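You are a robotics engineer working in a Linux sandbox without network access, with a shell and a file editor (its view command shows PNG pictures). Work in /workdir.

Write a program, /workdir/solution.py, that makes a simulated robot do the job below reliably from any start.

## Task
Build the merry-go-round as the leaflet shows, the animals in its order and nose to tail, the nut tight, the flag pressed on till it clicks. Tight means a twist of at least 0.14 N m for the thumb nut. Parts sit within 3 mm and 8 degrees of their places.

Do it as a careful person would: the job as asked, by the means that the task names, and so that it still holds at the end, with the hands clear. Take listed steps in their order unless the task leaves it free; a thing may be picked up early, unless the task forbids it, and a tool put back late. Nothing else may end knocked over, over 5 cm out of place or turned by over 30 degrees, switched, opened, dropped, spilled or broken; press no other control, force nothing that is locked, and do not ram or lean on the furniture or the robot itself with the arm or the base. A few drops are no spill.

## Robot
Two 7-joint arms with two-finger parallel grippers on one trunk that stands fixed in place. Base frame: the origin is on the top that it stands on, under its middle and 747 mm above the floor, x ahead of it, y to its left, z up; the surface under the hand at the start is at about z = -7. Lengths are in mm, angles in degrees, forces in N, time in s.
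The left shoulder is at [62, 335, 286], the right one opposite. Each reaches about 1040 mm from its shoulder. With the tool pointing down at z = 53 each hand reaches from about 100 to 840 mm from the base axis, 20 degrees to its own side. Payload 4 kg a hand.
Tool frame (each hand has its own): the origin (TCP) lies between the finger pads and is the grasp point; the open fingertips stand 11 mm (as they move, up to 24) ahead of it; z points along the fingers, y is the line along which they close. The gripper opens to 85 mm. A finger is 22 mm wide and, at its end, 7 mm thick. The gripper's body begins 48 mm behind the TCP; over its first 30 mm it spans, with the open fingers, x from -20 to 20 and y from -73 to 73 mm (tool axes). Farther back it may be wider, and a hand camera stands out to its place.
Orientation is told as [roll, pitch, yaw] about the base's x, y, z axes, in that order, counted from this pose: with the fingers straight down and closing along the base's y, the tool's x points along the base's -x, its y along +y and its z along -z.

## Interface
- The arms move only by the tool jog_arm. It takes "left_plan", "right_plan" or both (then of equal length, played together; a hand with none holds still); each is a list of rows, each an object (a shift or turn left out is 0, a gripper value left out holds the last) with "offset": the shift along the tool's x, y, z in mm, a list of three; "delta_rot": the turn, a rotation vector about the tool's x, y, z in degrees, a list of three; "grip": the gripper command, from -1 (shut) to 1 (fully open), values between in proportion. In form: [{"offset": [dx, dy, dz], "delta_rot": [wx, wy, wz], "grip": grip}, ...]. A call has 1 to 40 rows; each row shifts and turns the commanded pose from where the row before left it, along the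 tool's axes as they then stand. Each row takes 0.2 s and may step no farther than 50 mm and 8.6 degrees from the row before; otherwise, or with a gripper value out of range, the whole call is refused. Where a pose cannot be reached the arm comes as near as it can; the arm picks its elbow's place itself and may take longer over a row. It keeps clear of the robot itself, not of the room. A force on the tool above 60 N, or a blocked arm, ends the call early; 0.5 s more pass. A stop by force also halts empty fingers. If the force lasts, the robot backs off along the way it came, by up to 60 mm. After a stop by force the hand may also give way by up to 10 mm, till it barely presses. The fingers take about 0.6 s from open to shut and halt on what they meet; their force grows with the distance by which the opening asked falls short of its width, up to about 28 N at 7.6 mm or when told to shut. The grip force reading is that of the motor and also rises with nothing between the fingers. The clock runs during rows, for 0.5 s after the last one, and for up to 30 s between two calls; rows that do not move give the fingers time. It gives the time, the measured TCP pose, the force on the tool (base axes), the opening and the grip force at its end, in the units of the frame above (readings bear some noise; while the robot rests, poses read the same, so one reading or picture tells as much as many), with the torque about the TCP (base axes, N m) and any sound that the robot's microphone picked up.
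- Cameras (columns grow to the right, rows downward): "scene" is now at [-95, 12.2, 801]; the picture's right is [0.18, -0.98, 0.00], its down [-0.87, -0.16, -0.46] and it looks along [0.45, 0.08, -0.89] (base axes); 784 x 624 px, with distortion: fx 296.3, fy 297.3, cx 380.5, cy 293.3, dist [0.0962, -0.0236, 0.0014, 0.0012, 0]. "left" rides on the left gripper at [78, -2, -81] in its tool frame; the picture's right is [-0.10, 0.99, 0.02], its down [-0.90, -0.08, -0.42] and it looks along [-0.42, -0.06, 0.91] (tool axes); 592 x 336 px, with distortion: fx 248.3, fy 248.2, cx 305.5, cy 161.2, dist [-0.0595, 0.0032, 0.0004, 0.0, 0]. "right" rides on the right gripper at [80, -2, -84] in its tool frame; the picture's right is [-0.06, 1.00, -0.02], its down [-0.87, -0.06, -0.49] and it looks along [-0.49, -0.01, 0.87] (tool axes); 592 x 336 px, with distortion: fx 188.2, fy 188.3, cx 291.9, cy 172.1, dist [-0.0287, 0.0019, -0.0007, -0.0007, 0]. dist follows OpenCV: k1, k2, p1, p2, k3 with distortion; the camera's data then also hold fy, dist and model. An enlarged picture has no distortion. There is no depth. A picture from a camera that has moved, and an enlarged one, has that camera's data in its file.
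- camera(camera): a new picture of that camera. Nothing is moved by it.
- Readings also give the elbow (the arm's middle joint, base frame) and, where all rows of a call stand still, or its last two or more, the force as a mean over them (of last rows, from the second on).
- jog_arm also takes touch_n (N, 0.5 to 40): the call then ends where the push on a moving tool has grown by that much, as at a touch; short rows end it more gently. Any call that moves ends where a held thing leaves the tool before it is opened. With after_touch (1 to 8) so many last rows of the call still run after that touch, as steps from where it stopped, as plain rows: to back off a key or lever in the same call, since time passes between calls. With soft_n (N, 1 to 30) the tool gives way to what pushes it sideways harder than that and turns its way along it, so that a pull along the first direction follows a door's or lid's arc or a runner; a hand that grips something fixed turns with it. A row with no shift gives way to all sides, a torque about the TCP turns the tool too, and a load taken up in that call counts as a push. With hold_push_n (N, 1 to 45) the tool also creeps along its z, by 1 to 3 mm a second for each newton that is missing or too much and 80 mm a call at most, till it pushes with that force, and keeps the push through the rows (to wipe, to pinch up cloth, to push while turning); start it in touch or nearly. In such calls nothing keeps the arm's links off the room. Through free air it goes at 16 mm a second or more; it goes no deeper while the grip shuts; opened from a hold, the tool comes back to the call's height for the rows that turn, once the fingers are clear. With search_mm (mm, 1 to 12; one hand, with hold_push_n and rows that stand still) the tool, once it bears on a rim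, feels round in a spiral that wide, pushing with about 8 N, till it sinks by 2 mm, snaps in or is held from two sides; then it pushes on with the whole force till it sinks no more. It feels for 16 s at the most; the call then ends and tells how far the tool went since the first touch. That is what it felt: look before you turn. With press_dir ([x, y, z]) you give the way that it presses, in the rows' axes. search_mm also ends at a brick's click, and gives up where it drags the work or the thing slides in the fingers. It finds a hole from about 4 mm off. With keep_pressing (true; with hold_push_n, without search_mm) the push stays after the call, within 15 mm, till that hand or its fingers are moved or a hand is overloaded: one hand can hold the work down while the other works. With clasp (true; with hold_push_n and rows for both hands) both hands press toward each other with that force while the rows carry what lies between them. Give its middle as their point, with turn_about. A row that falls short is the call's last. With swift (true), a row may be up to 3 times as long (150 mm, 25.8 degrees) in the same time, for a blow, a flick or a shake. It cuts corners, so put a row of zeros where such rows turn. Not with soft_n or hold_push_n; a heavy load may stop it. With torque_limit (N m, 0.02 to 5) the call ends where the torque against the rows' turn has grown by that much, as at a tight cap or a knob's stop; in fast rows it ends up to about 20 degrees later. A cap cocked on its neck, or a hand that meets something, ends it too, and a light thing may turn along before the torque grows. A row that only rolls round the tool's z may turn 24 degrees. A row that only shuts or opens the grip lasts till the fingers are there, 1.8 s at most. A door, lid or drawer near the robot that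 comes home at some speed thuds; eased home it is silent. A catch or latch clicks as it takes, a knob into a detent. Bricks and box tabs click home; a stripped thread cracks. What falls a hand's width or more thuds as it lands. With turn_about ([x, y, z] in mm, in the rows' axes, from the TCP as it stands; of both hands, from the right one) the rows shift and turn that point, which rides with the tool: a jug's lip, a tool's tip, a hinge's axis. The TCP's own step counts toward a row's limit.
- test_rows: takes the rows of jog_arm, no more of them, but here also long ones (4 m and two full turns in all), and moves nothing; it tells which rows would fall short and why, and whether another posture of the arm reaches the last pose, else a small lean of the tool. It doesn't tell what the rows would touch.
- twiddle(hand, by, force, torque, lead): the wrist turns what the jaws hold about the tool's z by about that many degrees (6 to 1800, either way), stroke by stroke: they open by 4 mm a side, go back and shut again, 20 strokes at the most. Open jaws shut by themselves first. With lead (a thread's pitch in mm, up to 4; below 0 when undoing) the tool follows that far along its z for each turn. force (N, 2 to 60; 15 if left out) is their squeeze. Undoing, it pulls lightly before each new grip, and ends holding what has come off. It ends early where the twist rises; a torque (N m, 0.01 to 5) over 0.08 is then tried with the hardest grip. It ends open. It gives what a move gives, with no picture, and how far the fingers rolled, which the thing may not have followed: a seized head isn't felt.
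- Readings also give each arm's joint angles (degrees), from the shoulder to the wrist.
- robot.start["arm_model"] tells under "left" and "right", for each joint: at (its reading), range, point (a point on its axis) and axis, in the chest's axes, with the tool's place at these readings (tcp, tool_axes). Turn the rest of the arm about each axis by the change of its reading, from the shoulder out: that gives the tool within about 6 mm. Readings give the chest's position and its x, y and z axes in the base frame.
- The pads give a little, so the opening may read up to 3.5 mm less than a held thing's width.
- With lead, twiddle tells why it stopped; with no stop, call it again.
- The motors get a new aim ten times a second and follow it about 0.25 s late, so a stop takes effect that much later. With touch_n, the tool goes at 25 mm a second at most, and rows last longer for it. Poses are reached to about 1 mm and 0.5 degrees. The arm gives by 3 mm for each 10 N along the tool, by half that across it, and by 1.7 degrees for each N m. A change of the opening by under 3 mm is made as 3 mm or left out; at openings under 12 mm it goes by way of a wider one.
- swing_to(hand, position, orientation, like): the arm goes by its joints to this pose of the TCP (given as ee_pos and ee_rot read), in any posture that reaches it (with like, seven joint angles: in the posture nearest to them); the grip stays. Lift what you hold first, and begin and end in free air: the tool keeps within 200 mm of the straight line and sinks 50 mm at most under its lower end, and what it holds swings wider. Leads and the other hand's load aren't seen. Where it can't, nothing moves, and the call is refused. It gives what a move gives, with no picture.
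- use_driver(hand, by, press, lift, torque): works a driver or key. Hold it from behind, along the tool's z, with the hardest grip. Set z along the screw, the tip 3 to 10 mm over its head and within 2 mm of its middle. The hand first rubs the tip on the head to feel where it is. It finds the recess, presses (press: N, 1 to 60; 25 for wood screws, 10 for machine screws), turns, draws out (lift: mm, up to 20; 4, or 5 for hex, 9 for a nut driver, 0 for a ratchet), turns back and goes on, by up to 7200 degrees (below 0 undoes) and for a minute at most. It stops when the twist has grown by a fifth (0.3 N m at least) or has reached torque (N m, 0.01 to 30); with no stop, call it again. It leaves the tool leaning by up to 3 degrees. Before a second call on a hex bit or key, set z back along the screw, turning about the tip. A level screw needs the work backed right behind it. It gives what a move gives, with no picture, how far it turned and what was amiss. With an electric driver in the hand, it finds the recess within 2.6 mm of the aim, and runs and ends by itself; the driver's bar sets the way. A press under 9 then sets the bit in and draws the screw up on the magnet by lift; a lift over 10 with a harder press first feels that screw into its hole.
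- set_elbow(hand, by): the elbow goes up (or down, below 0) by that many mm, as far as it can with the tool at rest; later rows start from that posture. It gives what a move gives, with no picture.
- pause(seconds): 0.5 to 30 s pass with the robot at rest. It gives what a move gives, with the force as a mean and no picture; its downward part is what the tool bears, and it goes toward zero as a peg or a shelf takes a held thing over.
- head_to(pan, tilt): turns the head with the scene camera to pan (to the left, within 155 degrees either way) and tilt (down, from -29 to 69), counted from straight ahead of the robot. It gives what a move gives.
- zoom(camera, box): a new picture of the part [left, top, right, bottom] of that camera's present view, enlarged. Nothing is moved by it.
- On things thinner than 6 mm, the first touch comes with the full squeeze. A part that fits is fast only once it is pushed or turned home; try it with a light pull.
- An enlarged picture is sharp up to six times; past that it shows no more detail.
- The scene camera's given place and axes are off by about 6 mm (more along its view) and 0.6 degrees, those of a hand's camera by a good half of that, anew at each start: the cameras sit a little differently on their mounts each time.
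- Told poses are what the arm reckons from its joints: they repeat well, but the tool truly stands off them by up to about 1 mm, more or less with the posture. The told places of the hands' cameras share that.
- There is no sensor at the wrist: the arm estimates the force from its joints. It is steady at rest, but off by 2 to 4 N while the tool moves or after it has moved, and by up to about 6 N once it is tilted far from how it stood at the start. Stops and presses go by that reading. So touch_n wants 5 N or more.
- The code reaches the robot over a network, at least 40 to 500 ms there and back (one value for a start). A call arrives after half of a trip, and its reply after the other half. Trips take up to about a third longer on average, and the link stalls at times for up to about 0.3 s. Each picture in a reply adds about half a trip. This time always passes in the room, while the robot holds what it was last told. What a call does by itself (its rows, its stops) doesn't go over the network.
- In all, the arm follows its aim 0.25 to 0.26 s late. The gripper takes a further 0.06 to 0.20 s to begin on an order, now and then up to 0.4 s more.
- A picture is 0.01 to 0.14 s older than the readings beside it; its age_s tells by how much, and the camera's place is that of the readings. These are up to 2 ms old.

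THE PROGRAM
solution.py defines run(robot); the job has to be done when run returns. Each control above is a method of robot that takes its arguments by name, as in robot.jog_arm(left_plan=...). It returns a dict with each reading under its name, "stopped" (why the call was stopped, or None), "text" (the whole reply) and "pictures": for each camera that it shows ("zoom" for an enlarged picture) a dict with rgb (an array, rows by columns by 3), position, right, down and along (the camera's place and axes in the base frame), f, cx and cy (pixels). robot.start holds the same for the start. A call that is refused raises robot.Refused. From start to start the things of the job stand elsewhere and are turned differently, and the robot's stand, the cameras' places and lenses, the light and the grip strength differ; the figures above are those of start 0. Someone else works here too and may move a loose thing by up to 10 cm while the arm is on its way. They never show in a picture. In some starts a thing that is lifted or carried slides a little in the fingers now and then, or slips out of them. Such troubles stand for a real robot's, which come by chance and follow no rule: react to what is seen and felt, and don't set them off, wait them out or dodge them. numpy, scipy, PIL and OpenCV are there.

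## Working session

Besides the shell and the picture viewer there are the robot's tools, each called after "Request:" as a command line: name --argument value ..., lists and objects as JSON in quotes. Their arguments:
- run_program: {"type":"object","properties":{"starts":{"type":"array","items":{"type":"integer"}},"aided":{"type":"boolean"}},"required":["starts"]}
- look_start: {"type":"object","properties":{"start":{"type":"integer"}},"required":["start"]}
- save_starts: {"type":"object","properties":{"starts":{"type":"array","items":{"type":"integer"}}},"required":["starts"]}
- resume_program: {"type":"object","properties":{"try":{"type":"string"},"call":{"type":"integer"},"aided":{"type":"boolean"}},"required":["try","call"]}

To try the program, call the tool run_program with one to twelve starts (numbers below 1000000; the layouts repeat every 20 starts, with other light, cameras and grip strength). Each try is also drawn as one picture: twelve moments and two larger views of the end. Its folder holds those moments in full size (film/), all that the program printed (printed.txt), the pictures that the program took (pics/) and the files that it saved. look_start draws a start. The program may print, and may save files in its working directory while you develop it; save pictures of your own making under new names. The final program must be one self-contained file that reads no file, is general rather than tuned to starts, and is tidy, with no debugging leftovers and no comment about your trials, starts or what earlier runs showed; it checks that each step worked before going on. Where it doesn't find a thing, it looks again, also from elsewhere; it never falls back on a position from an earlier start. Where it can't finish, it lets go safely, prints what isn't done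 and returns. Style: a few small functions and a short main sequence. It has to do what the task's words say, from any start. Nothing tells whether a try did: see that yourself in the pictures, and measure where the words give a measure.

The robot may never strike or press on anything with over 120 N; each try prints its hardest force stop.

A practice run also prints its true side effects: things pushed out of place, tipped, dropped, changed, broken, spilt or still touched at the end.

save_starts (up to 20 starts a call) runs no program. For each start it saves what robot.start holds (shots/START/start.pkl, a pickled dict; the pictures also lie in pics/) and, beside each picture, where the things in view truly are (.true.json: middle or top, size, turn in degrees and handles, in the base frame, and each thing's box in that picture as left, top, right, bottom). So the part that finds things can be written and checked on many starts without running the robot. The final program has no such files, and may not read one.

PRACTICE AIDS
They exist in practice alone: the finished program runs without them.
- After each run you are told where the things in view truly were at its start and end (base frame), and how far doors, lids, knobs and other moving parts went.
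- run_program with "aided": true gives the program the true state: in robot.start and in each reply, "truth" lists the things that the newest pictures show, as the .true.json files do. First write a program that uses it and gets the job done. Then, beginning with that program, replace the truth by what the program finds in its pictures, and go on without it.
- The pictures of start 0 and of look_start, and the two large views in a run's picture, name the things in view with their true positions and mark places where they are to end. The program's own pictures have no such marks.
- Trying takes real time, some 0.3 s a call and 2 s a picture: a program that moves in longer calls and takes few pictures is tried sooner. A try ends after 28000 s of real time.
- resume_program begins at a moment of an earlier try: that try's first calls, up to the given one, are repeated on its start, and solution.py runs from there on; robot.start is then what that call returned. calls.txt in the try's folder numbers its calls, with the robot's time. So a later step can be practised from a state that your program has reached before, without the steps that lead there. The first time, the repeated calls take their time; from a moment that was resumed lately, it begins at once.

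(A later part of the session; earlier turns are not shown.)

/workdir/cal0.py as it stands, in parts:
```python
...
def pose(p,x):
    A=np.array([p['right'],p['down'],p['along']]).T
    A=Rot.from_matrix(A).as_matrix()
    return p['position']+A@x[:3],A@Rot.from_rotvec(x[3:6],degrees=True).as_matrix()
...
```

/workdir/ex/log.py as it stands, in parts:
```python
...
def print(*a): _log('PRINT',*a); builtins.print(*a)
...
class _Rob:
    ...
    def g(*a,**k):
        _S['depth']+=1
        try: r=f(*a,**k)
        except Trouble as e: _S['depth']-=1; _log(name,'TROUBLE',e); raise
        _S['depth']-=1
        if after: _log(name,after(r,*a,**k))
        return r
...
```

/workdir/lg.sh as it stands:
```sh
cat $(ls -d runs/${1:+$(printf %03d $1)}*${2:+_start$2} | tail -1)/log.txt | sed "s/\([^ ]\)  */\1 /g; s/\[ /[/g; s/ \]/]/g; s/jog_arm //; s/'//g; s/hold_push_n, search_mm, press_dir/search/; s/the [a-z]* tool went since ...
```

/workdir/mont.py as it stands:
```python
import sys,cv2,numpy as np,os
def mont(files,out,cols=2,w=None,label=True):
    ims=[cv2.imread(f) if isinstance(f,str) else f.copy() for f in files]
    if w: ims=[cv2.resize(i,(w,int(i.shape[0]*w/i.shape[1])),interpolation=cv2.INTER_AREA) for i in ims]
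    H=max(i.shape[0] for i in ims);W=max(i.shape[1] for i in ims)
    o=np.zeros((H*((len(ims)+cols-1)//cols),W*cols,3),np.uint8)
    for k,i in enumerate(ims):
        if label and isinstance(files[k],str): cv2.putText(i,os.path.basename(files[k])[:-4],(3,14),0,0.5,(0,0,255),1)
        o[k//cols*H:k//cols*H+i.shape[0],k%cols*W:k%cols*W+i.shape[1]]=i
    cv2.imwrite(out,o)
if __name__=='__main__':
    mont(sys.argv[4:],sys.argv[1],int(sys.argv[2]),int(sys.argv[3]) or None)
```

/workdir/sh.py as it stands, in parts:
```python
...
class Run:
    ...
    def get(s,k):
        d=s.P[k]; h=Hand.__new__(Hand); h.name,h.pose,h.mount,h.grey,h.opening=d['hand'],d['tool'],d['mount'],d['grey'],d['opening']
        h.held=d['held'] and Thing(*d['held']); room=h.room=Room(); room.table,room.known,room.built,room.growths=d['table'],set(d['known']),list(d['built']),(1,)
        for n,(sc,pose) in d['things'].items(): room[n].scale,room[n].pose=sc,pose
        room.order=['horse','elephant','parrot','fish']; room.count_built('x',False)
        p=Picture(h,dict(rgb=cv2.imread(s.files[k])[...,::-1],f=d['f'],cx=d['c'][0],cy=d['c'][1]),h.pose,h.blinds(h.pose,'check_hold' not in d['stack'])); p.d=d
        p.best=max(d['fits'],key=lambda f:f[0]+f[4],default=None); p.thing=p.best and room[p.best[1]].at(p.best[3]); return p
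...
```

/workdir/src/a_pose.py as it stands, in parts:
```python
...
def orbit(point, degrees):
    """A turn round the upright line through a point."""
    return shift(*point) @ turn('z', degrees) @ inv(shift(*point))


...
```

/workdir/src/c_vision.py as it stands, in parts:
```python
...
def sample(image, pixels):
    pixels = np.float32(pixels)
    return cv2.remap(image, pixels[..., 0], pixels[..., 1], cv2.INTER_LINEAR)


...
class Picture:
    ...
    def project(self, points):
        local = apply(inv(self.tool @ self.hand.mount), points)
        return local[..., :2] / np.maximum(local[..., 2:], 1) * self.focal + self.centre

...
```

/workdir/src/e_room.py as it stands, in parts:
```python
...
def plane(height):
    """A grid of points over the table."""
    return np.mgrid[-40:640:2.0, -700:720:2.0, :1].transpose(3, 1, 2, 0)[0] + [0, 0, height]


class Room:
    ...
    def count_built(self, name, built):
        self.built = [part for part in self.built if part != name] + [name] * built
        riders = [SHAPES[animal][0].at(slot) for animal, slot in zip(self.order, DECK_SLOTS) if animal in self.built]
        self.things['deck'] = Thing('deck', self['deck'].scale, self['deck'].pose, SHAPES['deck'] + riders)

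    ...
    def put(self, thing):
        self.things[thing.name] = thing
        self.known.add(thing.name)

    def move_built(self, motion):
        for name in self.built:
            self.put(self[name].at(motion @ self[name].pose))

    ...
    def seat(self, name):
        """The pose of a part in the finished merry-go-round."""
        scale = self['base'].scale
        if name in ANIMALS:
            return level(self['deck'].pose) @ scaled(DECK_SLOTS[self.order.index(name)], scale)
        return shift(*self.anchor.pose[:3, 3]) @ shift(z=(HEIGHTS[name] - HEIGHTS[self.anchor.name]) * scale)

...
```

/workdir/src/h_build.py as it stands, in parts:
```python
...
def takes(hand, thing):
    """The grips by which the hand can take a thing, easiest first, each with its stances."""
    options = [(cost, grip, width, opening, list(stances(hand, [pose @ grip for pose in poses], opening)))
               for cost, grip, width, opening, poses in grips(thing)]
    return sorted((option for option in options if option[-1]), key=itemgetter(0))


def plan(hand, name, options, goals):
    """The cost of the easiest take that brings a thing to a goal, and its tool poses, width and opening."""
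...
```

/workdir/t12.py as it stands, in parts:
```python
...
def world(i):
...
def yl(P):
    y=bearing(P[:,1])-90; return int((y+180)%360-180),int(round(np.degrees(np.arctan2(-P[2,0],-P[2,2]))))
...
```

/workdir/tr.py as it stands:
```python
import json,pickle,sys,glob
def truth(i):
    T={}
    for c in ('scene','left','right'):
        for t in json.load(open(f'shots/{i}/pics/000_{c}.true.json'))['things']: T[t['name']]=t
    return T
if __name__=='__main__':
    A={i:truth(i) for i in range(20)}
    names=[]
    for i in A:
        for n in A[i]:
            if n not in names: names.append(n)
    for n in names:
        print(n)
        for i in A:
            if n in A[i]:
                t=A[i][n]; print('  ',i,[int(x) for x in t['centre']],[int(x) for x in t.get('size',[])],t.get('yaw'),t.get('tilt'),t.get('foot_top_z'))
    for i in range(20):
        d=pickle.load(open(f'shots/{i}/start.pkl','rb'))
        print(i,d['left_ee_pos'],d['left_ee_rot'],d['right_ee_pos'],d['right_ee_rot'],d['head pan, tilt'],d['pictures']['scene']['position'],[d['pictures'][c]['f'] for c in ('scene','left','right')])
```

Request:
run_program --starts '[3,6,19,0,1,2,5,7]' --aided true

```text
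start 3: the program ran to its end; ended at 1722 s after 835 calls; force stops 0; side effects: none; picture: runs/032_start3/film.png
truly, at the start (base frame, mm): merry-go-round base middle [239.0, 60.0, 66.0], turned -92.0 degrees; round deck middle [305.0, 442.0, 13.0], turned 15.0 degrees; cone roof middle [300.0, 289.0, 15.0], turned 61.0 degrees; wooden horse middle [322.0, -193.0, 25.0], turned 172.0 degrees; wooden elephant middle [329.0, -129.0, 22.0], turned 172.0 degrees; wooden parrot middle [314.0, -257.0, 24.0], turned 170.0 degrees; wooden fish middle [305.0, -321.0, 24.0], turned 172.0 degrees; brass collar middle [70.0, -138.0, -3.0], turned 116.0 degrees; wooden column middle [247.0, -197.0, 25.0], turned -86.0 degrees; thumb nut middle [370.0, -256.0, -2.0], turned -9.0 degrees; wooden flag middle [254.0, -373.0, -2.0], turned -26.0 degrees; printed napkin middle [519.0, -368.0, 25.0], its own corners [[557.0, -347.0, -1.0], [529.0, -442.0, 6.0], [442.0, -313.0, 36.0], [519.0, -283.0, -8.0]], 18% lying open; leaflet middle [525.0, 41.0, 125.0], turned -97.0 degrees; plywood rack middle [281.0, -220.0, -2.0], turned -98.0 degrees
truly, at the end (base frame, mm): merry-go-round base middle [239.0, 60.0, 66.0], turned -92.0 degrees; round deck middle [239.0, 60.0, 33.0], turned 75.0 degrees; cone roof middle [239.0, 60.0, 101.0], turned 62.0 degrees; wooden elephant middle [228.0, 15.0, 46.0], turned -16.0 degrees; wooden parrot middle [283.0, 46.0, 48.0], turned 74.0 degrees; thumb nut middle [239.0, 60.0, 123.0], turned -67.0 degrees; wooden flag middle [234.0, 58.0, 152.0], turned -160.0 degrees; plywood board middle [312.0, 374.0, -4.0], turned -80.0 degrees; plywood rack middle [281.0, -221.0, -2.0], turned -98.0 degrees; printed napkin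 middle [519.0, -368.0, 25.0], its own corners [[557.0, -347.0, -1.0], [529.0, -442.0, 6.0], [442.0, -313.0, 36.0], [519.0, -283.0, -8.0]], 18% lying open; yellow t-shirt middle [562.0, 439.0, 28.0], its own corners (two of the hem, then the upper outer ends) [[642.0, 438.0, -3.0], [569.0, 435.0, -3.0], [520.0, 541.0, -3.0], [612.0, 359.0, -3.0]], the middle of its top edge [480.0, 468.0, 1.0], 20% lying open; plastic tub middle [566.0, 448.0, 37.0], turned -94.0 degrees; leaflet middle [525.0, 41.0, 125.0], turned -97.0 degrees
All done.

start 6: the program ran to its end; ended at 1292 s after 609 calls; force stops 0; side effects: none; picture: runs/032_start6/film.png
truly, at the start (base frame, mm): merry-go-round base middle [195.0, 124.0, 68.0], turned -95.0 degrees; round deck middle [195.0, 480.0, 12.0], turned 85.0 degrees; cone roof middle [219.0, 315.0, 14.0], turned 155.0 degrees; wooden horse middle [323.0, -145.0, 25.0], turned -176.0 degrees; wooden elephant middle [330.0, -212.0, 23.0], turned 4.0 degrees; wooden parrot middle [314.0, -12.0, 24.0], turned 4.0 degrees; wooden fish middle [319.0, -78.0, 24.0], turned 7.0 degrees; brass collar middle [169.0, -299.0, -4.0], turned -74.0 degrees; wooden column middle [243.0, -102.0, 25.0], turned 91.0 degrees; thumb nut middle [312.0, 59.0, -3.0], turned 11.0 degrees; wooden flag middle [152.0, -192.0, 3.0], turned 104.0 degrees; leaflet middle [492.0, 124.0, 124.0], turned -81.0 degrees; printed napkin middle [529.0, -267.0, 24.0], its own corners [[565.0, -242.0, -1.0], [549.0, -340.0, 5.0], [447.0, -223.0, 35.0], [519.0, -184.0, -9.0]], 18% lying open; plywood rack middle [283.0, -114.0, -2.0], turned -86.0 degrees; plywood board middle [242.0, 411.0, -5.0], turned -83.0 degrees
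truly, at the end (base frame, mm): merry-go-round base middle [101.0, 120.0, 68.0], turned -96.0 degrees; round deck middle [102.0, 120.0, 33.0], turned 26.0 degrees; cone roof middle [101.0, 120.0, 104.0], turned 175.0 degrees; wooden horse middle [144.0, 142.0, 50.0], turned 115.0 degrees; wooden elephant middle [78.0, 162.0, 47.0], turned -153.0 degrees; wooden parrot middle [58.0, 100.0, 49.0], turned -64.0 degrees; wooden fish middle [122.0, 77.0, 49.0], turned 26.0 degrees; thumb nut middle [101.0, 120.0, 133.0], turned 42.0 degrees; wooden flag middle [152.0, -192.0, 3.0], turned 104.0 degrees; plywood board middle [242.0, 411.0, -5.0], turned -83.0 degrees; plywood rack middle [283.0, -114.0, -2.0], turned -87.0 degrees; yellow t-shirt middle [473.0, 539.0, 27.0], its own corners (two of the hem, then the upper outer ends) [[552.0, 548.0, -3.0], [481.0, 535.0, -3.0], [419.0, 634.0, -4.0], [532.0, 465.0, -4.0]], the middle of its top edge [388.0, 557.0, 0.0], 20% lying open; plastic tub middle [476.0, 548.0, 38.0], turned -87.0 degrees; printed napkin middle [529.0, -267.0, 24.0], its own corners [[565.0, -242.0, -1.0], [549.0, -340.0, 5.0], [447.0, -223.0, 35.0], [519.0, -184.0, -9.0]], 18% lying open
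Trying again: the horse cannot be taken as it lies.
Trying again: the nut is out of reach.
Trying again: the nut is out of reach.
Trying again: the nut is out of reach.
Trying again: the nut is out of reach.
Trying again: the nut is out of reach.
Trying again: the nut is out of reach.
Trying again: the nut is out of reach.
Trying again: the nut is out of reach.
Not done: tighten nut, mount flag, press flag

start 19: the program ran to its end; ended at 898 s after 314 calls; force stops 0; side effects: none; picture: runs/032_start19/film.png
truly, at the start (base frame, mm): merry-go-round base middle [258.0, -72.0, 72.0], turned -89.0 degrees; round deck middle [325.0, 136.0, 18.0], turned 116.0 degrees; cone roof middle [342.0, 349.0, 20.0], turned 179.0 degrees; wooden horse middle [320.0, -473.0, 30.0], turned -5.0 degrees; wooden elephant middle [344.0, -279.0, 28.0], turned 172.0 degrees; wooden parrot middle [338.0, -344.0, 29.0], turned 172.0 degrees; wooden fish middle [329.0, -409.0, 29.0], turned 172.0 degrees; brass collar middle [267.0, -200.0, 2.0], turned 5.0 degrees; wooden column middle [276.0, -319.0, 30.0], turned -8.0 degrees; thumb nut middle [334.0, -231.0, 3.0], turned -23.0 degrees; wooden flag middle [177.0, -212.0, 3.0], turned -151.0 degrees; leaflet middle [536.0, -113.0, 129.0], turned -95.0 degrees; printed napkin middle [524.0, -525.0, 30.0], its own corners [[563.0, -505.0, 4.0], [531.0, -599.0, 10.0], [450.0, -467.0, 41.0], [528.0, -440.0, -3.0]], 18% lying open; plywood rack middle [296.0, -371.0, 3.0], turned -98.0 degrees; plywood board middle [367.0, 195.0, 1.0], turned -97.0 degrees; yellow t-shirt middle [600.0, 280.0, 33.0], its own corners (two of the hem, then the upper outer ends) [[680.0, 276.0, 2.0], [607.0, 275.0, 2.0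], [562.0, 383.0, 2.0], [647.0, 198.0, 2.0]], the middle of its top edge [519.0, 312.0, 6.0], 20% lying open
truly, at the end (base frame, mm): merry-go-round base middle [258.0, -72.0, 72.0], turned -89.0 degrees; round deck middle [258.0, -73.0, 38.0], turned -11.0 degrees; cone roof middle [342.0, 349.0, 20.0], turned 179.0 degrees; wooden horse middle [267.0, -27.0, 55.0], turned 169.0 degrees; wooden elephant middle [344.0, -279.0, 28.0], turned 172.0 degrees; wooden parrot middle [339.0, -344.0, 29.0], turned 172.0 degrees; wooden fish middle [329.0, -409.0, 29.0], turned 172.0 degrees; wooden column middle [277.0, -319.0, 30.0], turned -8.0 degrees; thumb nut middle [334.0, -231.0, 3.0], turned -23.0 degrees; wooden flag middle [177.0, -212.0, 3.0], turned -151.0 degrees; plywood board middle [367.0, 195.0, 1.0], turned -97.0 degrees; plywood rack middle [296.0, -371.0, 3.0], turned -98.0 degrees; printed napkin middle [524.0, -525.0, 30.0], its own corners [[563.0, -505.0, 4.0], [531.0, -599.0, 10.0], [450.0, -467.0, 41.0], [528.0, -440.0, -3.0]], 18% lying open; yellow t-shirt middle [600.0, 280.0, 33.0], its own corners (two of the hem, then the upper outer ends) [[680.0, 276.0, 2.0], [607.0, 275.0, 2.0], [562.0, 383.0, 2.0], [647.0, 198.0, 2.0]], the middle of its top edge [519.0, 312.0, 6.0], 20% lying open; plastic tub middle [604.0, 289.0, 44.0], turned -96.0 degrees; leaflet middle [536.0, -113.0, 129.0], turned -95.0 degrees
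Trying again: the elephant cannot be taken as it lies.
Trying again: the elephant cannot be taken as it lies.
Trying again: the elephant cannot be taken as it lies.
Trying again: the elephant cannot be taken as it lies.
Trying again: the elephant cannot be taken as it lies.
Trying again: the elephant cannot be taken as it lies.
Trying again: the elephant cannot be taken as it lies.
Trying again: the elephant cannot be taken as it lies.
Not done: mount elephant, mount parrot, mount fish, mount column, mount horse, mount elephant, mount parrot, mount fish, mount roof, mount nut, tighten nut, mount flag, press flag

start 0: the program ran to its end; ended at 1408 s after 633 calls; force stops 0; side effects: none; picture: runs/032_start0/film.png
truly, at the start (base frame, mm): merry-go-round base middle [280.0, 15.0, 70.0], turned -97.0 degrees; round deck middle [336.0, 220.0, 14.0], turned -119.0 degrees; cone roof middle [217.0, 384.0, 14.0], turned 86.0 degrees; wooden horse middle [354.0, -213.0, 27.0], turned -166.0 degrees; wooden elephant middle [388.0, -343.0, 24.0], turned 14.0 degrees; wooden parrot middle [337.0, -148.0, 26.0], turned 14.0 degrees; wooden fish middle [370.0, -278.0, 26.0], turned -166.0 degrees; brass collar middle [233.0, -339.0, -3.0], turned 114.0 degrees; wooden column middle [274.0, -202.0, 27.0], turned 136.0 degrees; thumb nut middle [384.0, -117.0, -1.0], turned 167.0 degrees; wooden flag middle [459.0, -226.0, -1.0], turned 67.0 degrees; printed napkin middle [594.0, -407.0, 25.0], its own corners [[632.0, -385.0, 0.0], [607.0, -481.0, 6.0], [516.0, -355.0, 37.0], [592.0, -323.0, -7.0]], 18% lying open; leaflet middle [581.0, -15.0, 125.0], turned -91.0 degrees; plywood rack middle [325.0, -255.0, -1.0], turned -76.0 degrees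; plywood board middle [334.0, 300.0, -4.0], turned -84.0 degrees
truly, at the end (base frame, mm): merry-go-round base middle [280.0, 15.0, 70.0], turned -97.0 degrees; round deck middle [280.0, 14.0, 35.0], turned -30.0 degrees; cone roof middle [280.0, 15.0, 106.0], turned 116.0 degrees; wooden horse middle [238.0, 38.0, 52.0], turned -120.0 degrees; wooden elephant middle [257.0, -28.0, 49.0], turned -30.0 degrees; wooden parrot middle [321.0, -11.0, 51.0], turned 60.0 degrees; wooden fish middle [305.0, 55.0, 51.0], turned 149.0 degrees; brass collar middle [279.0, 15.0, 17.0], turned -151.0 degrees; wooden column middle [280.0, 14.0, 69.0], turned 117.0 degrees; thumb nut middle [280.0, 15.0, 128.0], turned -55.0 degrees; wooden flag middle [274.0, 13.0, 159.0], turned -163.0 degrees; plywood rack middle [325.0, -254.0, -1.0], turned -76.0 degrees; plywood board middle [334.0, 300.0, -4.0], turned -84.0 degrees; yellow t-shirt middle [609.0, 401.0, 28.0], its own corners (two of the hem, then the upper outer ends) [[688.0, 403.0, -2.0], [616.0, 397.0, -2.0], [563.0, 501.0, -2.0], [661.0, 322.0, -2.0]], the middle of its top edge [526.0, 426.0, 2.0], 20% lying open; printed napkin middle [594.0, -407.0, 25.0], its own corners [[632.0, -385.0, 0.0], [607.0, -481.0, 6.0], [516.0, -355.0, 37.0], [592.0, -323.0, -7.0]], 18% lying open; plastic tub middle [612.0, 410.0, 38.0], turned -92.0 degrees
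All done.

start 1: the program ran to its end; ended at 1863 s after 723 calls; force stops 0; side effects: none; picture: runs/032_start1/film.png
truly, at the start (base frame, mm): merry-go-round base middle [249.0, 9.0, 72.0], turned -79.0 degrees; round deck middle [253.0, 415.0, 17.0], turned 91.0 degrees; cone roof middle [294.0, 241.0, 19.0], turned -74.0 degrees; wooden horse middle [405.0, -361.0, 30.0], turned 12.0 degrees; wooden elephant middle [359.0, -167.0, 27.0], turned -168.0 degrees; wooden parrot middle [374.0, -232.0, 29.0], turned 17.0 degrees; wooden fish middle [390.0, -296.0, 29.0], turned 12.0 degrees; brass collar middle [399.0, -52.0, 1.0], turned -87.0 degrees; wooden column middle [281.0, -262.0, 30.0], turned 58.0 degrees; thumb nut middle [371.0, 1.0, 2.0], turned 116.0 degrees; wooden flag middle [208.0, -221.0, 8.0], turned 57.0 degrees; leaflet middle [549.0, 18.0, 129.0], turned -85.0 degrees; printed napkin middle [612.0, -362.0, 29.0], its own corners [[646.0, -334.0, 4.0], [636.0, -433.0, 10.0], [526.0, -323.0, 40.0], [597.0, -279.0, -4.0]], 18% lying open; plywood board middle [288.0, 307.0, 0.0], turned -81.0 degrees; plywood rack middle [345.0, -272.0, 3.0], turned -78.0 degrees
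truly, at the end (base frame, mm): merry-go-round base middle [249.0, 9.0, 72.0], turned -79.0 degrees; round deck middle [248.0, 9.0, 38.0], turned -179.0 degrees; cone roof middle [249.0, 9.0, 108.0], turned -84.0 degrees; wooden horse middle [248.0, 57.0, 55.0], turned -180.0 degrees; wooden elephant middle [201.0, 7.0, 52.0], turned -89.0 degrees; wooden parrot middle [248.0, -38.0, 54.0], turned 1.0 degrees; wooden fish middle [296.0, 9.0, 53.0], turned 89.0 degrees; brass collar middle [249.0, 9.0, 20.0], turned 61.0 degrees; wooden column middle [248.0, 10.0, 72.0], turned 25.0 degrees; thumb nut middle [249.0, 9.0, 130.0], turned 92.0 degrees; wooden flag middle [243.0, 9.0, 161.0], turned -174.0 degrees; plywood rack middle [345.0, -273.0, 3.0], turned -78.0 degrees; plywood board middle [288.0, 307.0, 0.0], turned -81.0 degrees; yellow t-shirt middle [503.0, 439.0, 32.0], its own corners (two of the hem, then the upper outer ends) [[581.0, 453.0, 1.0], [510.0, 436.0, 1.0], [442.0, 531.0, 1.0], [567.0, 369.0, 1.0]], the middle of its top edge [417.0, 451.0, 5.0], 20% lying open; plastic tub middle [505.0, 449.0, 40.0], turned -83.0 degrees; printed napkin middle [612.0, -362.0, 29.0], its own corners [[646.0, -334.0, 4.0], [636.0, -433.0, 10.0], [526.0, -323.0, 40.0], [597.0, -279.0, -4.0]], 18% lying open
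Trying again: the collar slipped out of the fingers.
Trying again: the right hand was stopped on its way.
Trying again: the views of the flag do not agree.
Trying again: the flag slipped out of the fingers.
All done.

start 2: the program ran to its end; ended at 185 s after 108 calls; force stops 0; side effects: none; picture: runs/032_start2/film.png
truly, at the start (base frame, mm): merry-go-round base middle [263.0, -149.0, 74.0], turned -85.0 degrees; round deck middle [291.0, 57.0, 18.0], turned -149.0 degrees; cone roof middle [258.0, 238.0, 20.0], turned 25.0 degrees; wooden horse middle [364.0, -415.0, 31.0], turned 178.0 degrees; wooden elephant middle [365.0, -280.0, 28.0], turned 180.0 degrees; wooden parrot middle [362.0, -483.0, 30.0], turned 178.0 degrees; wooden fish middle [365.0, -348.0, 30.0], turned 178.0 degrees; brass collar middle [121.0, -263.0, 1.0], turned 1.0 degrees; wooden column middle [275.0, -324.0, 31.0], turned 100.0 degrees; thumb nut middle [57.0, -428.0, 3.0], turned 122.0 degrees; wooden flag middle [413.0, -383.0, 3.0], turned -3.0 degrees; leaflet middle [539.0, -147.0, 129.0], turned -87.0 degrees; printed napkin middle [572.0, -541.0, 29.0], its own corners [[608.0, -517.0, 4.0], [591.0, -614.0, 10.0], [490.0, -495.0, 41.0], [564.0, -457.0, -3.0]], 18% lying open; plywood board middle [309.0, 130.0, 1.0], turned -83.0 degrees; plywood rack middle [326.0, -380.0, 3.0], turned -92.0 degrees; yellow t-shirt middle [528.0, 266.0, 33.0], its own corners (two of the hem, then the upper outer ends) [[607.0, 273.0, 2.0], [536.0, 262.0, 2.0], [475.0, 362.0, 2.0], [586.0, 191.0, 2.0]], the middle of its top edge [444.0, 285.0, 6.0], 20% lying open
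truly, at the end (base frame, mm): merry-go-round base middle [263.0, -149.0, 74.0], turned -85.0 degrees; round deck middle [291.0, 57.0, 18.0], turned -149.0 degrees; cone roof middle [258.0, 238.0, 20.0], turned 25.0 degrees; wooden horse middle [364.0, -415.0, 31.0], turned 178.0 degrees; wooden elephant middle [365.0, -280.0, 28.0], turned 180.0 degrees; wooden parrot middle [362.0, -483.0, 30.0], turned 178.0 degrees; wooden fish middle [365.0, -348.0, 30.0], turned 178.0 degrees; brass collar middle [121.0, -263.0, 1.0], turned 1.0 degrees; wooden column middle [275.0, -324.0, 31.0], turned 100.0 degrees; thumb nut middle [57.0, -428.0, 3.0], turned 122.0 degrees; wooden flag middle [413.0, -383.0, 3.0], turned -3.0 degrees; plywood rack middle [326.0, -380.0, 3.0], turned -92.0 degrees; leaflet middle [539.0, -147.0, 129.0], turned -87.0 degrees; yellow t-shirt middle [528.0, 266.0, 33.0], its own corners (two of the hem, then the upper outer ends) [[607.0, 273.0, 2.0], [536.0, 262.0, 2.0], [475.0, 362.0, 2.0], [586.0, 191.0, 2.0]], the middle of its top edge [444.0, 285.0, 6.0], 20% lying open; plastic tub middle [531.0, 275.0, 45.0], turned -88.0 degrees; plywood board middle [309.0, 130.0, 1.0], turned -83.0 degrees
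Stopped: not found: roof, deck.

start 5: the program ran to its end; ended at 1537 s after 667 calls; force stops 0; side effects: none; picture: runs/032_start5/film.png
truly, at the start (base frame, mm): merry-go-round base middle [285.0, 83.0, 73.0], turned -81.0 degrees; round deck middle [343.0, 481.0, 16.0], turned -55.0 degrees; cone roof middle [323.0, 279.0, 18.0], turned 138.0 degrees; wooden horse middle [379.0, -227.0, 30.0], turned 167.0 degrees; wooden elephant middle [405.0, -95.0, 27.0], turned 171.0 degrees; wooden parrot middle [394.0, -161.0, 28.0], turned 168.0 degrees; wooden fish middle [363.0, -293.0, 28.0], turned -13.0 degrees; brass collar middle [121.0, -249.0, 0.0], turned -108.0 degrees; wooden column middle [327.0, -152.0, 30.0], turned 123.0 degrees; thumb nut middle [407.0, 103.0, 1.0], turned -89.0 degrees; wooden flag middle [378.0, -295.0, 15.0], turned -156.0 degrees; leaflet middle [592.0, 61.0, 127.0], turned -97.0 degrees; printed napkin middle [599.0, -316.0, 28.0], its own corners [[637.0, -294.0, 2.0], [613.0, -390.0, 8.0], [521.0, -265.0, 39.0], [596.0, -232.0, -5.0]], 18% lying open; plywood rack middle [348.0, -186.0, 2.0], turned -103.0 degrees; plywood board middle [366.0, 369.0, -1.0], turned -96.0 degrees
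truly, at the end (base frame, mm): merry-go-round base middle [204.0, 81.0, 73.0], turned -97.0 degrees; round deck middle [204.0, 81.0, 37.0], turned 68.0 degrees; cone roof middle [204.0, 81.0, 109.0], turned 127.0 degrees; wooden horse middle [249.0, 63.0, 55.0], turned 68.0 degrees; wooden elephant middle [220.0, 127.0, 52.0], turned 156.0 degrees; wooden parrot middle [160.0, 100.0, 54.0], turned -113.0 degrees; wooden fish middle [185.0, 36.0, 53.0], turned -22.0 degrees; wooden column middle [204.0, 81.0, 72.0], turned 138.0 degrees; thumb nut middle [204.0, 81.0, 131.0], turned -121.0 degrees; wooden flag middle [200.0, 77.0, 162.0], turned -138.0 degrees; plywood rack middle [348.0, -186.0, 2.0], turned -102.0 degrees; plywood board middle [366.0, 369.0, -1.0], turned -96.0 degrees; printed napkin middle [599.0, -316.0, 28.0], its own corners [[637.0, -294.0, 2.0], [613.0, -390.0, 8.0], [521.0, -265.0, 39.0], [596.0, -232.0, -5.0]], 18% lying open; yellow t-shirt middle [609.0, 492.0, 31.0], its own corners (two of the hem, then the upper outer ends) [[688.0, 494.0, 1.0], [616.0, 488.0, 0.0], [562.0, 591.0, 0.0], [662.0, 414.0, 0.0]], the middle of its top edge [526.0, 517.0, 4.0], 20% lying open; plastic tub middle [612.0, 501.0, 43.0], turned -92.0 degrees
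All done.

start 7: the program ran to its end; ended at 1610 s after 816 calls; force stops 0; side effects: none; picture: runs/032_start7/film.png
truly, at the start (base frame, mm): merry-go-round base middle [270.0, -86.0, 75.0], turned -106.0 degrees; round deck middle [301.0, 130.0, 20.0], turned 2.0 degrees; cone roof middle [283.0, 360.0, 22.0], turned -35.0 degrees; wooden horse middle [359.0, -295.0, 33.0], turned 174.0 degrees; wooden elephant middle [364.0, -228.0, 30.0], turned 174.0 degrees; wooden parrot middle [347.0, -429.0, 31.0], turned 174.0 degrees; wooden fish middle [353.0, -362.0, 31.0], turned 174.0 degrees; brass collar middle [368.0, -120.0, 3.0], turned -15.0 degrees; wooden column middle [299.0, -280.0, 33.0], turned 125.0 degrees; thumb nut middle [401.0, -525.0, 4.0], turned -57.0 degrees; wooden flag middle [220.0, -416.0, 4.0], turned -45.0 degrees; leaflet middle [563.0, -80.0, 131.0], turned -95.0 degrees; printed napkin middle [549.0, -488.0, 31.0], its own corners [[588.0, -468.0, 5.0], [557.0, -562.0, 12.0], [474.0, -431.0, 42.0], [552.0, -403.0, -2.0]], 18% lying open; plywood rack middle [318.0, -325.0, 5.0], turned -96.0 degrees; plywood board middle [348.0, 229.0, 2.0], turned -100.0 degrees
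truly, at the end (base frame, mm): merry-go-round base middle [270.0, -86.0, 75.0], turned -107.0 degrees; round deck middle [269.0, -87.0, 40.0], turned 152.0 degrees; cone roof middle [283.0, 360.0, 22.0], turned -35.0 degrees; wooden horse middle [225.0, -113.0, 58.0], turned -115.0 degrees; wooden elephant middle [253.0, -132.0, 57.0], turned -28.0 degrees; wooden parrot middle [311.0, -110.0, 56.0], turned 62.0 degrees; wooden fish middle [292.0, -45.0, 56.0], turned 152.0 degrees; brass collar middle [269.0, -86.0, 22.0], turned 133.0 degrees; wooden column middle [269.0, -86.0, 75.0], turned 117.0 degrees; thumb nut middle [401.0, -525.0, 4.0], turned -57.0 degrees; wooden flag middle [220.0, -416.0, 4.0], turned -45.0 degrees; plywood rack middle [318.0, -324.0, 5.0], turned -96.0 degrees; leaflet middle [563.0, -80.0, 131.0], turned -95.0 degrees; plywood board middle [348.0, 229.0, 2.0], turned -100.0 degrees; yellow t-shirt middle [613.0, 318.0, 34.0], its own corners (two of the hem, then the upper outer ends) [[693.0, 315.0, 4.0], [620.0, 314.0, 4.0], [574.0, 420.0, 3.0], [661.0, 236.0, 3.0]], the middle of its top edge [532.0, 349.0, 7.0], 20% lying open; plastic tub middle [617.0, 327.0, 45.0], turned -95.0 degrees
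Trying again: the horse cannot be made out.
Trying again: the horse cannot be made out.
Trying again: the horse cannot be made out.
Trying again: not found: horse.
Trying again: the horse cannot be made out.
CRASH ", line 861, in spot
    picture = hand.picture(guesses[0].middle, room[name].size.max() / 2 + reach + 8)
  File "solution.py", line 1434, in _picture
    if len(_P)>400: raise SystemError('too many pictures')
                    ^^^^^^^^^^^^^^^^^^^^^^^^^^^^^^^^^^^^^^
SystemError: too many pictures
```

```bash
cd /workdir; X=zzz bash lg.sh 32 2 | tail -42 | cut -c1-150; echo; bash lg.sh 32 19 | sed -n '25,62p' | cut -c1-200
```

```text
109 look base (119, 0) p23 0.89 [268.1 -143.6 72] y-2 t0.1 err[5.1 5.4 -2] y-85 t0
112 look base (119, -40) p24 0.91 [268.5 -144.8 71.3] y-2 t0.2 err[5.5 4.2 -2.7] y-85 t0
116 look base (40, 0) p25 0.83 [267.8 -153.9 71.2] y-1 t0.2 err[4.8 -4.9 -2.8] y-85 t0
120 look base (20, -40) p26 0.87 [264.1 -156 71.3] y-1 t0.2 err[1.1 -7 -2.7] y-85 t0
124 look base (99, 0) p27 0.90 [269.3 -145.8 72.4] y1 t0.2 err[6.3 3.2 -1.6] y-85 t0
128 look base (80, -40) p28 0.90 [269.6 -149.8 70.6] y-0 t0.2 err[6.6 -0.8 -3.4] y-85 t0
128 calibrate left s=0.964 table -3.6 [263.8 -149.3 74.1] y-0 t0.0 err[0.8 -0.3 0.1] y-85 t0
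135 spot r deck p29 0.00 NO
135 spot r roof p29 0.00 NO
135 spot r rack p30 0.95 [325.5 -380.1 2.8] y-2 t0.1 err[-0.5 -0.1 -0.2] y-92 t0
135 spot r column p31 0.95 [273.2 -323.7 28.2] y3 t1.0 err[-1.8 0.3 -2.8] y100 t0
135 spot r elephant p35 0.43 [365.1 -280.6 30] y179 t0.9 err[0.1 -0.6 2] y180 t0
135 spot r parrot p36 0.84 [361.5 -483.1 29.3] y179 t0.8 err[-0.5 -0.1 -0.7] y178 t0
135 spot r fish p37 0.95 [364.8 -347.1 30] y178 t2.0 err[-0.2 0.9 0] y178 t0
135 spot r horse p39 0.82 [355.5 -416.8 32.4] y-8 t60.6 err[-8.5 -1.8 1.4] y178 t0
135 spot r collar p40 0.87 [118.5 -262.8 -0.5] y-1 t0.4 err[-2.5 0.2 -1.5] y1 t0
135 spot r nut p41 0.95 [55.4 -427.9 2.2] y0 t0.1 err[-1.6 0.1 -0.8] y122 t0
135 spot r flag p42 0.84 [412.7 -382.6 4.1] y-2 t95.7 err[-0.3 0.4 1.1] y-3 t96
149 spot l deck p43 0.00 NO
149 spot l roof p43 0.00 NO
150 spot r deck p44 0.00 NO
150 spot r roof p44 0.00 NO
153 spot r deck p45 0.00 NO
153 spot r roof p45 0.00 NO
156 spot r deck p46 0.00 NO
156 spot r roof p46 0.00 NO
160 spot r deck p47 0.00 NO
160 spot r roof p47 0.00 NO
165 spot r deck p48 0.00 NO
165 spot r roof p48 0.00 NO
166 spot l deck p49 0.00 NO
166 spot l roof p49 0.00 NO
172 spot l deck p50 0.00 NO
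172 spot l roof p50 0.00 NO
176 spot l deck p51 0.00 NO
176 spot l roof p51 0.00 NO
179 spot l deck p52 0.00 NO
179 spot l roof p52 0.00 NO
184 spot l deck p53 0.00 NO
184 spot l roof p53 0.00 NO
184 PRINT Stopped: not found: roof, deck.
184 END cpu 18 pics 54 calls 108

282 glance base True p60 0.88 d[-0.1 -0.6 0] y-0.4
288 check_hold p61 own0.86 both0.89>0.89/2 fix0.92[-0.6 -0.5 -0.5] d[0.6 -0.1 -0.2 0 0.1 0.6] [258.7 -72.8 180.3] y19 t0.7 err[-0.3 -0.8 -0.7] y109 t1
288 glance base False p64 0.00 d[0 0 0] y-0.4
305 #159 [touch_n] [263.7 -69.1 159.6] F [1.1 -1.2 0.2] w 27.4 : TOUCH
315 #160 [search] [263.8 -68.2 80.1] F [0.7 2.3 0.1] w 27.4 went: [-0.1, 0.8, -70.5]
318 #161 [touch_n] [264.2 -68.8 62.1] F [1.5 1.6 -0.8] w 27.4 : TOUCH
318 lower True (35, -36)
321 place base
335 locate deck p66 0.85 [257.9 -73 37.8] y19 t0.3 err[-0.1 0 -0.2] y109 t0
335 glance base True p67 0.76 d[-0.3 0.2 0] y-0.5
335 is_seated deck True [0.4 -0.2 0.2 -0.3 0.1 18.6]
349 locate horse p69 0.82 [319.9 -473.5 30.4] y-5 t0.2 err[-0.1 -0.5 0.4] y-5 t0
349 is_seated horse False [-399.2 116.1 -23.8 0 0.2 -113.3]
386 glance deck True p70 0.89 d[0 0.1 -0] y18.6
392 #183 [touch_n] [240.2 -19.8 63.9] F [2 0.1 -1.1] w 0.0 
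395 #184 [touch_n] [240.2 -19.7 58.3] F [0.5 0 0.6] w 0.0 : TOUCH
404 #185 [hold_push_n, press_dir] [312.8 -85.6 57.2] F [-1.5 3.8 5.7] w 0.0 
405 stroke deck left (-140, 22) (100, 22) 10
416 locate deck p72 0.91 [257.3 -72.7 37] y78 t0.1 err[-0.7 -0.7 -1] y-11 t0
435 glance horse True p73 0.89 d[-0.5 0.1 0] y-4.8
441 #201 [touch_n] [308.5 -472 47.8] F [2.5 1.1 -1.7] w 22.9 
442 pick horse (-4, 0) w9.2 [-10.9 -0.5 17.5]
451 glance rack True p74 0.75 d[0.3 0.1 0] y-8.2
456 check_hold p75 own0.60 both0.70>0.70/2 fix0.91[-0.6 0.5 -0.4] d[1.2 0.3 0.2 -0.3 -0.5 0.1] [317.9 -474 60] y172 t0.6 err[-1.1 -0 0] y172 t0
456 glance rack True p78 0.90 d[-0.3 0.4 0] y-8.0
473 #222 [touch_n] [330.7 -475.6 47.8] F [2.1 0.8 0.6] w 9.2 : TOUCH
473 lower True (172, -1)
477 place rack
485 locate horse p80 0.84 [320.1 -473.7 31] y172 t0.1 err[0.1 0.3 1] y172 t0
485 is_seated horse False [-142 427.2 -22.4 -0.1 0.1 4]
510 glance horse True p81 0.79 d[1.3 -0.5 -0] y172.3
516 #236 [touch_n] [342.1 -476.9 50.8] F [2.3 0.9 -0.7] w 23.7 
517 pick horse (172, 29) w9.2 [-8.7 0.1 27.7]
530 glance deck True p82 0.87 d[-0.2 0.2 0] y78.6
532 check_hold p83 own0.67 both0.69>0.78/2 fix0.90[-0.8 0.6 -0.4] d[1.7 -0.2 -0.6 -0.4 1 -0.4] [264.5 -27.3 82.8] y168 t1.2 err[-0.5 -0.3 -0.2] y168 t1
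532 glance deck True p86 0.87 d[-0 -0.1 -0] y78.6
549 #257 [touch_n] [289.2 -31.1 73.6] F [3.8 0.8 1.8] w 9.2 : TOUCH
549 lower True (168, 30)
```

```bash
cd /workdir && for s in 0 1 2 3 5 6 7 19; do bash lg.sh 32 $s | grep "note_tub"; done; X=zzz bash lg.sh 32 2 | grep -B2 -A2 note_tub | cut -c1-150; bash lg.sh 32 19 | sed -n '63,75p' | cut -c1-200; python sh.py 2 32:2 14 15
```

```text
63 note_tub [array([528., 946., 872., 1284]), [612.0, 410.0, 38.0], [329.0, 229.0, 91.0]]
79 note_tub [array([406., 978., 856., 1316]), [505.0, 449.0, 40.0], [318.0, 243.0, 88.0]]
72 note_tub [array([0., 642., 892., 1386]), [531.0, 275.0, 45.0], [304.0, 228.0, 97.0]]
77 note_tub [array([470., 988., 836., 1318]), [566.0, 448.0, 37.0], [315.0, 249.0, 90.0]]
74 note_tub [array([524., 1034., 838., 1368]), [612.0, 501.0, 43.0], [326.0, 236.0, 96.0]]
106 note_tub [array([390., 1078., 866., 1400]), [476.0, 548.0, 38.0], [297.0, 232.0, 95.0]]
135 note_tub [array([516., 874., 860., 1202]), [617.0, 327.0, 45.0], [311.0, 251.0, 95.0]]
71 note_tub [array([494., 824., 890., 1166]), [604.0, 289.0, 44.0], [324.0, 248.0, 95.0]]
72 look base (0, -40) p13 0.87 [266.1 -144.3 65.6] y-4 t0.2 err[3.1 4.7 -8.4] y-85 t0
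72 calibrate right s=0.964 table -3.3 [262.9 -149.3 74.4] y-4 t0.0 err[-0.1 -0.3 0.4] y-85 t0
72 note_tub [array([0., 642., 892., 1386]), [531.0, 275.0, 45.0], [304.0, 228.0, 97.0]]
76 spot r leaflet p16 0.90 [519.1 -146.4 133.9] y3 t0.3 err[-19.9 0.6 4.9] y-87 t0
76 read_leaflet [horse, elephant, parrot, fish]
552 place deck
561 locate horse p88 0.83 [266.7 -27.2 54.8] y169 t0.2 err[-0.3 -0.2 -0.2] y169 t0
561 glance deck True p89 0.89 d[0.1 -0 0] y78.7
561 is_seated horse True [-0.9 0.4 1.4 -0 0.2 -0]
576 locate elephant p91 0.83 [344.4 -278.8 28] y172 t0.4 err[0.4 0.2 -0] y172 t0
576 is_seated elephant False [185.1 174.9 -23.1 0.3 0.3 -86.5]
576 drag elephant False (-120, 15)
576 drag elephant False (-110, 30)
576 PRINT Trying again: the elephant cannot be taken as it lies.
617 locate elephant p93 0.84 [344.6 -279.1 28] y172 t0.5 err[0.6 -0.1 -0] y172 t0
617 is_seated elephant False [185.4 175.2 -23 0.5 0.2 -86.8]
617 drag elephant False (119, 15)
617 drag elephant False (-110, 30)
```

View /workdir/v/a.png

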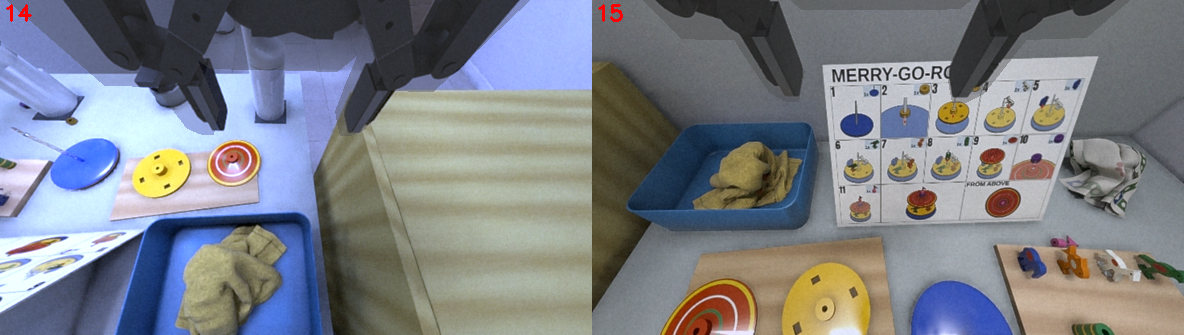

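```bash
cd /workdir && cat > t31.py <<'EOF'
from sh import *
for d in sorted(glob.glob('runs/029_*')+glob.glob('runs/032_*')):
    r=Run(int(d[5:8]),d.split('start')[1]); o=[]
    for k in (0,1):
        p=r.get(k); g=plane(0)[200:500:5,50:110:5] if plane(0).shape[0]>400 else plane(0)[50:110:5,200:500:5]; px=p.project(g); m=sample(p.clear,px)>.9
        o+=[p.hand.grey,np.median(sample(p.rgb,px)[m],0),round(m.mean(),2)]
    print(d[5:],*o)
print(plane(0).shape,g.min((0,1)),g.max((0,1)))
EOF
python t31.py
cat > w2.py <<'EOF'
from t12 import *
from sh import Run
import dev
def state(run,st,k):
    room,L,R=world(st%20); room.order=['horse','elephant','parrot','fish']; r=Run(run,st); q=r.get(k).hand.room
    room.known=set()
    for n in q.known: room.put(q[n])
    room.built=q.built; room.table=q.table; room.count_built('x',False)
    for h in L,R: h.mount=[d for d in r.P if d['hand']==h.name][-1]['mount']
    return room,L,R
EOF
cat > t32.py <<'EOF'
from w2 import *
room,L,R=state(32,19,91); n='elephant'
O=takes(R,room[n]); print(len(O)); 
for o in O: print(round(o[0],1),o[1][:3,3],o[3]-o[2],[(yl(s[2]),round(s[0],1)) for s in o[4]])
axis=room['deck'].pose[:3,3]
for a in range(0,360,15):
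    print(a,round(plan(R,n,O,[room.seat(n)])[0],1),end='; '); room.move_built(orbit(axis,15))
EOF
python t32.py
```

```text
029_start13 [162. 135. 104.] [1.06 1.21 1.45] 0.87 [136. 134. 122.] [1.29 1.29 1.33] 0.79
029_start15 [149. 116.  88.] [1.1  1.33 1.6 ] 0.77 [122. 120. 111.] [1.4  1.42 1.48] 0.82
029_start19 [120.  98.  72.] [1.81 2.23 2.63] 0.82 [184. 167. 137.] [1.38 1.47 1.5 ] 0.84
029_start3 [150. 139. 105.] [1.31 1.46 1.78] 0.8 [149. 146. 128.] [1.42 1.47 1.5 ] 0.82
029_start4 [110.  92.  79.] [1.77 2.07 2.08] 0.8 [141. 135. 117.] [1.35 1.41 1.44] 0.8
029_start6 [148. 112.  80.] [1.08 1.25 1.64] 0.85 [144. 131. 115.] [1.28 1.28 1.48] 0.86
032_start0 [131. 148. 116.] [1.33 1.45 1.85] 0.73 [128. 136. 123.] [1.4  1.44 1.49] 0.82
032_start1 [151. 121.  96.] [1.34 1.58 1.72] 0.83 [144. 141. 120.] [1.33 1.35 1.4 ] 0.8
032_start19 [120.  98.  71.] [1.81 2.23 2.66] 0.82 [184. 167. 137.] [1.38 1.47 1.49] 0.84
032_start2 [129. 119.  81.] [1.6  1.85 2.62] 0.83 [150. 152. 140.] [1.23 1.29 1.35] 0.84
032_start3 [150. 139. 105.] [1.31 1.46 1.78] 0.8 [149. 146. 128.] [1.42 1.47 1.5 ] 0.82
032_start5 [133. 124. 114.] [1.05 1.11 1.18] 0.87 [129. 125. 114.] [1.2  1.21 1.28] 0.84
032_start6 [148. 112.  80.] [1.08 1.25 1.64] 0.85 [144. 131. 115.] [1.28 1.28 1.48] 0.86
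032_start7 [127. 110.  88.] [1.29 1.43 1.6 ] 0.83 [129. 127. 121.] [1.36 1.42 1.44] 0.81
(340, 710, 3) [  60. -300.    0.] [170. 290.   0.]
64
0.1 [-10.68   0.    39.23] 13.999999999999998 [((-8, -14), np.float64(0.7))]
0.2 [-11.62   0.    39.64] 13.999999999999998 [((-8, -22), np.float64(0.7))]
0.3 [-9.99  0.   38.44] 13.999999999999998 [((-8, -7), np.float64(0.9))]
0.3 [-14.08   0.    39.58] 13.999999999999998 [((-8, -29), np.float64(0.9))]
0.4 [ 8.03  0.   39.23] 13.999999999999998 [((-8, -14), np.float64(0.8))]
0.4 [ 8.72  0.   38.44] 13.999999999999998 [((-8, -7), np.float64(1.1))]
0.4 [-16.29   0.    39.23] 13.999999999999998 [((-8, -14), np.float64(0.7))]
0.5 [-17.23   0.    39.64] 13.999999999999998 [((-8, -22), np.float64(0.7))]
0.5 [-9.35 -0.   37.28] 13.999999999999998 [((-8, 0), np.float64(1.5))]
0.5 [ 9.35  0.   37.28] 13.999999999999998 [((171, 0), np.float64(1.6))]
0.5 [-9.35  0.   37.28] 13.999999999999998 [((171, 0), np.float64(1.3))]
0.5 [ 9.35 -0.   37.28] 13.999999999999998 [((-8, 0), np.float64(1.7))]
0.5 [ 7.09  0.   39.64] 13.999999999999998 [((-8, -22), np.float64(0.7))]
0.5 [-9.99  0.   38.44] 13.999999999999998 [((171, 7), np.float64(0.8))]
0.6 [ 4.62  0.   39.58] 13.999999999999998 [((-8, -29), np.float64(0.8))]
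0.6 [-15.6    0.    38.44] 13.999999999999998 [((-8, -7), np.float64(0.9))]
0.6 [-19.7    0.    39.58] 13.999999999999998 [((-8, -29), np.float64(1.0))]
0.6 [ 8.72  0.   38.44] 13.999999999999998 [((171, 7), np.float64(0.9))]
0.8 [13.64  0.   39.23] 13.999999999999998 [((-8, -14), np.float64(0.8))]
0.8 [14.34  0.   38.44] 13.999999999999998 [((-8, -7), np.float64(1.1))]
0.8 [-14.97  -0.    37.28] 13.999999999999998 [((-8, 0), np.float64(1.4))]
0.8 [14.97  0.   37.28] 13.999999999999998 [((171, 0), np.float64(1.7))]
0.8 [-14.97   0.    37.28] 13.999999999999998 [((171, 0), np.float64(1.3))]
0.8 [14.97 -0.   37.28] 13.999999999999998 [((-8, 0), np.float64(1.8))]
0.8 [ 8.03  0.   39.23] 13.999999999999998 [((171, 14), np.float64(0.6))]
0.8 [-15.6    0.    38.44] 13.999999999999998 [((171, 7), np.float64(1.0))]
1.0 [12.71  0.   39.64] 13.999999999999998 [((-8, -22), np.float64(0.7))]
1.0 [ 7.22  0.   39.13] 13.999999999999998 [((-8, -36), np.float64(1.7))]
1.0 [10.24  0.   39.58] 13.999999999999998 [((-8, -29), np.float64(0.8))]
1.0 [14.34  0.   38.44] 13.999999999999998 [((171, 7), np.float64(0.9))]
1.2 [13.64  0.   39.23] 13.999999999999998 [((171, 14), np.float64(0.6))]
1.5 [12.71  0.   39.64] 13.999999999999998 [((171, 22), np.float64(1.0))]
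1.6 [-10.68   0.    39.23] 6.0 [((-8, -14), np.float64(1.1))]
1.7 [-11.62   0.    39.64] 6.0 [((-8, -22), np.float64(1.0))]
1.8 [-9.99  0.   38.44] 6.0 [((-8, -7), np.float64(1.3))]
1.8 [-14.08   0.    39.58] 6.0 [((-8, -29), np.float64(1.2))]
1.9 [ 8.03  0.   39.23] 6.0 [((-8, -14), np.float64(1.2))]
1.9 [ 8.72  0.   38.44] 6.0 [((-8, -7), np.float64(1.5))]
1.9 [-16.29   0.    39.23] 6.0 [((-8, -14), np.float64(1.0))]
2.0 [-17.23   0.    39.64] 6.0 [((-8, -22), np.float64(1.0))]
2.0 [-9.35  0.   37.28] 6.0 [((171, 0), np.float64(1.8))]
2.0 [-9.35 -0.   37.28] 6.0 [((-8, 0), np.float64(1.9))]
2.0 [ 9.35  0.   37.28] 6.0 [((171, 0), np.float64(2.1))]
2.0 [ 9.35 -0.   37.28] 6.0 [((-8, 0), np.float64(2.2))]
2.0 [ 7.09  0.   39.64] 6.0 [((-8, -22), np.float64(1.2))]
2.0 [-9.99  0.   38.44] 6.0 [((171, 7), np.float64(1.2))]
2.1 [ 4.62  0.   39.58] 6.0 [((-8, -29), np.float64(1.3))]
2.1 [-15.6    0.    38.44] 6.0 [((-8, -7), np.float64(1.3))]
2.1 [-19.7    0.    39.58] 6.0 [((-8, -29), np.float64(1.3))]
2.1 [ 8.72  0.   38.44] 6.0 [((171, 7), np.float64(1.3))]
2.3 [13.64  0.   39.23] 6.0 [((-8, -14), np.float64(1.3))]
2.3 [14.34  0.   38.44] 6.0 [((-8, -7), np.float64(1.6))]
2.3 [-14.97   0.    37.28] 6.0 [((171, 0), np.float64(1.7))]
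2.3 [-14.97  -0.    37.28] 6.0 [((-8, 0), np.float64(1.8))]
2.3 [14.97  0.   37.28] 6.0 [((171, 0), np.float64(2.2))]
2.3 [14.97 -0.   37.28] 6.0 [((-8, 0), np.float64(2.3))]
2.3 [ 8.03  0.   39.23] 6.0 [((171, 14), np.float64(1.1))]
2.3 [-15.6    0.    38.44] 6.0 [((171, 7), np.float64(1.3))]
2.5 [12.71  0.   39.64] 6.0 [((-8, -22), np.float64(1.2))]
2.5 [ 7.22  0.   39.13] 6.0 [((-8, -36), np.float64(2.3))]
2.5 [10.24  0.   39.58] 6.0 [((-8, -29), np.float64(1.3))]
2.5 [14.34  0.   38.44] 6.0 [((171, 7), np.float64(1.4))]
2.7 [13.64  0.   39.23] 6.0 [((171, 14), np.float64(1.1))]
3.0 [12.71  0.   39.64] 6.0 [((171, 22), np.float64(1.4))]
0 inf; 15 inf; 30 inf; 45 inf; 60 inf; 75 inf; 90 inf; 105 inf; 120 inf; 135 inf; 150 inf; 165 inf; 180 inf; 195 inf; 210 inf; 225 inf; 240 inf; 255 inf; 270 inf; 285 inf; 300 inf; 315 inf; 330 inf; 345 inf; 
```

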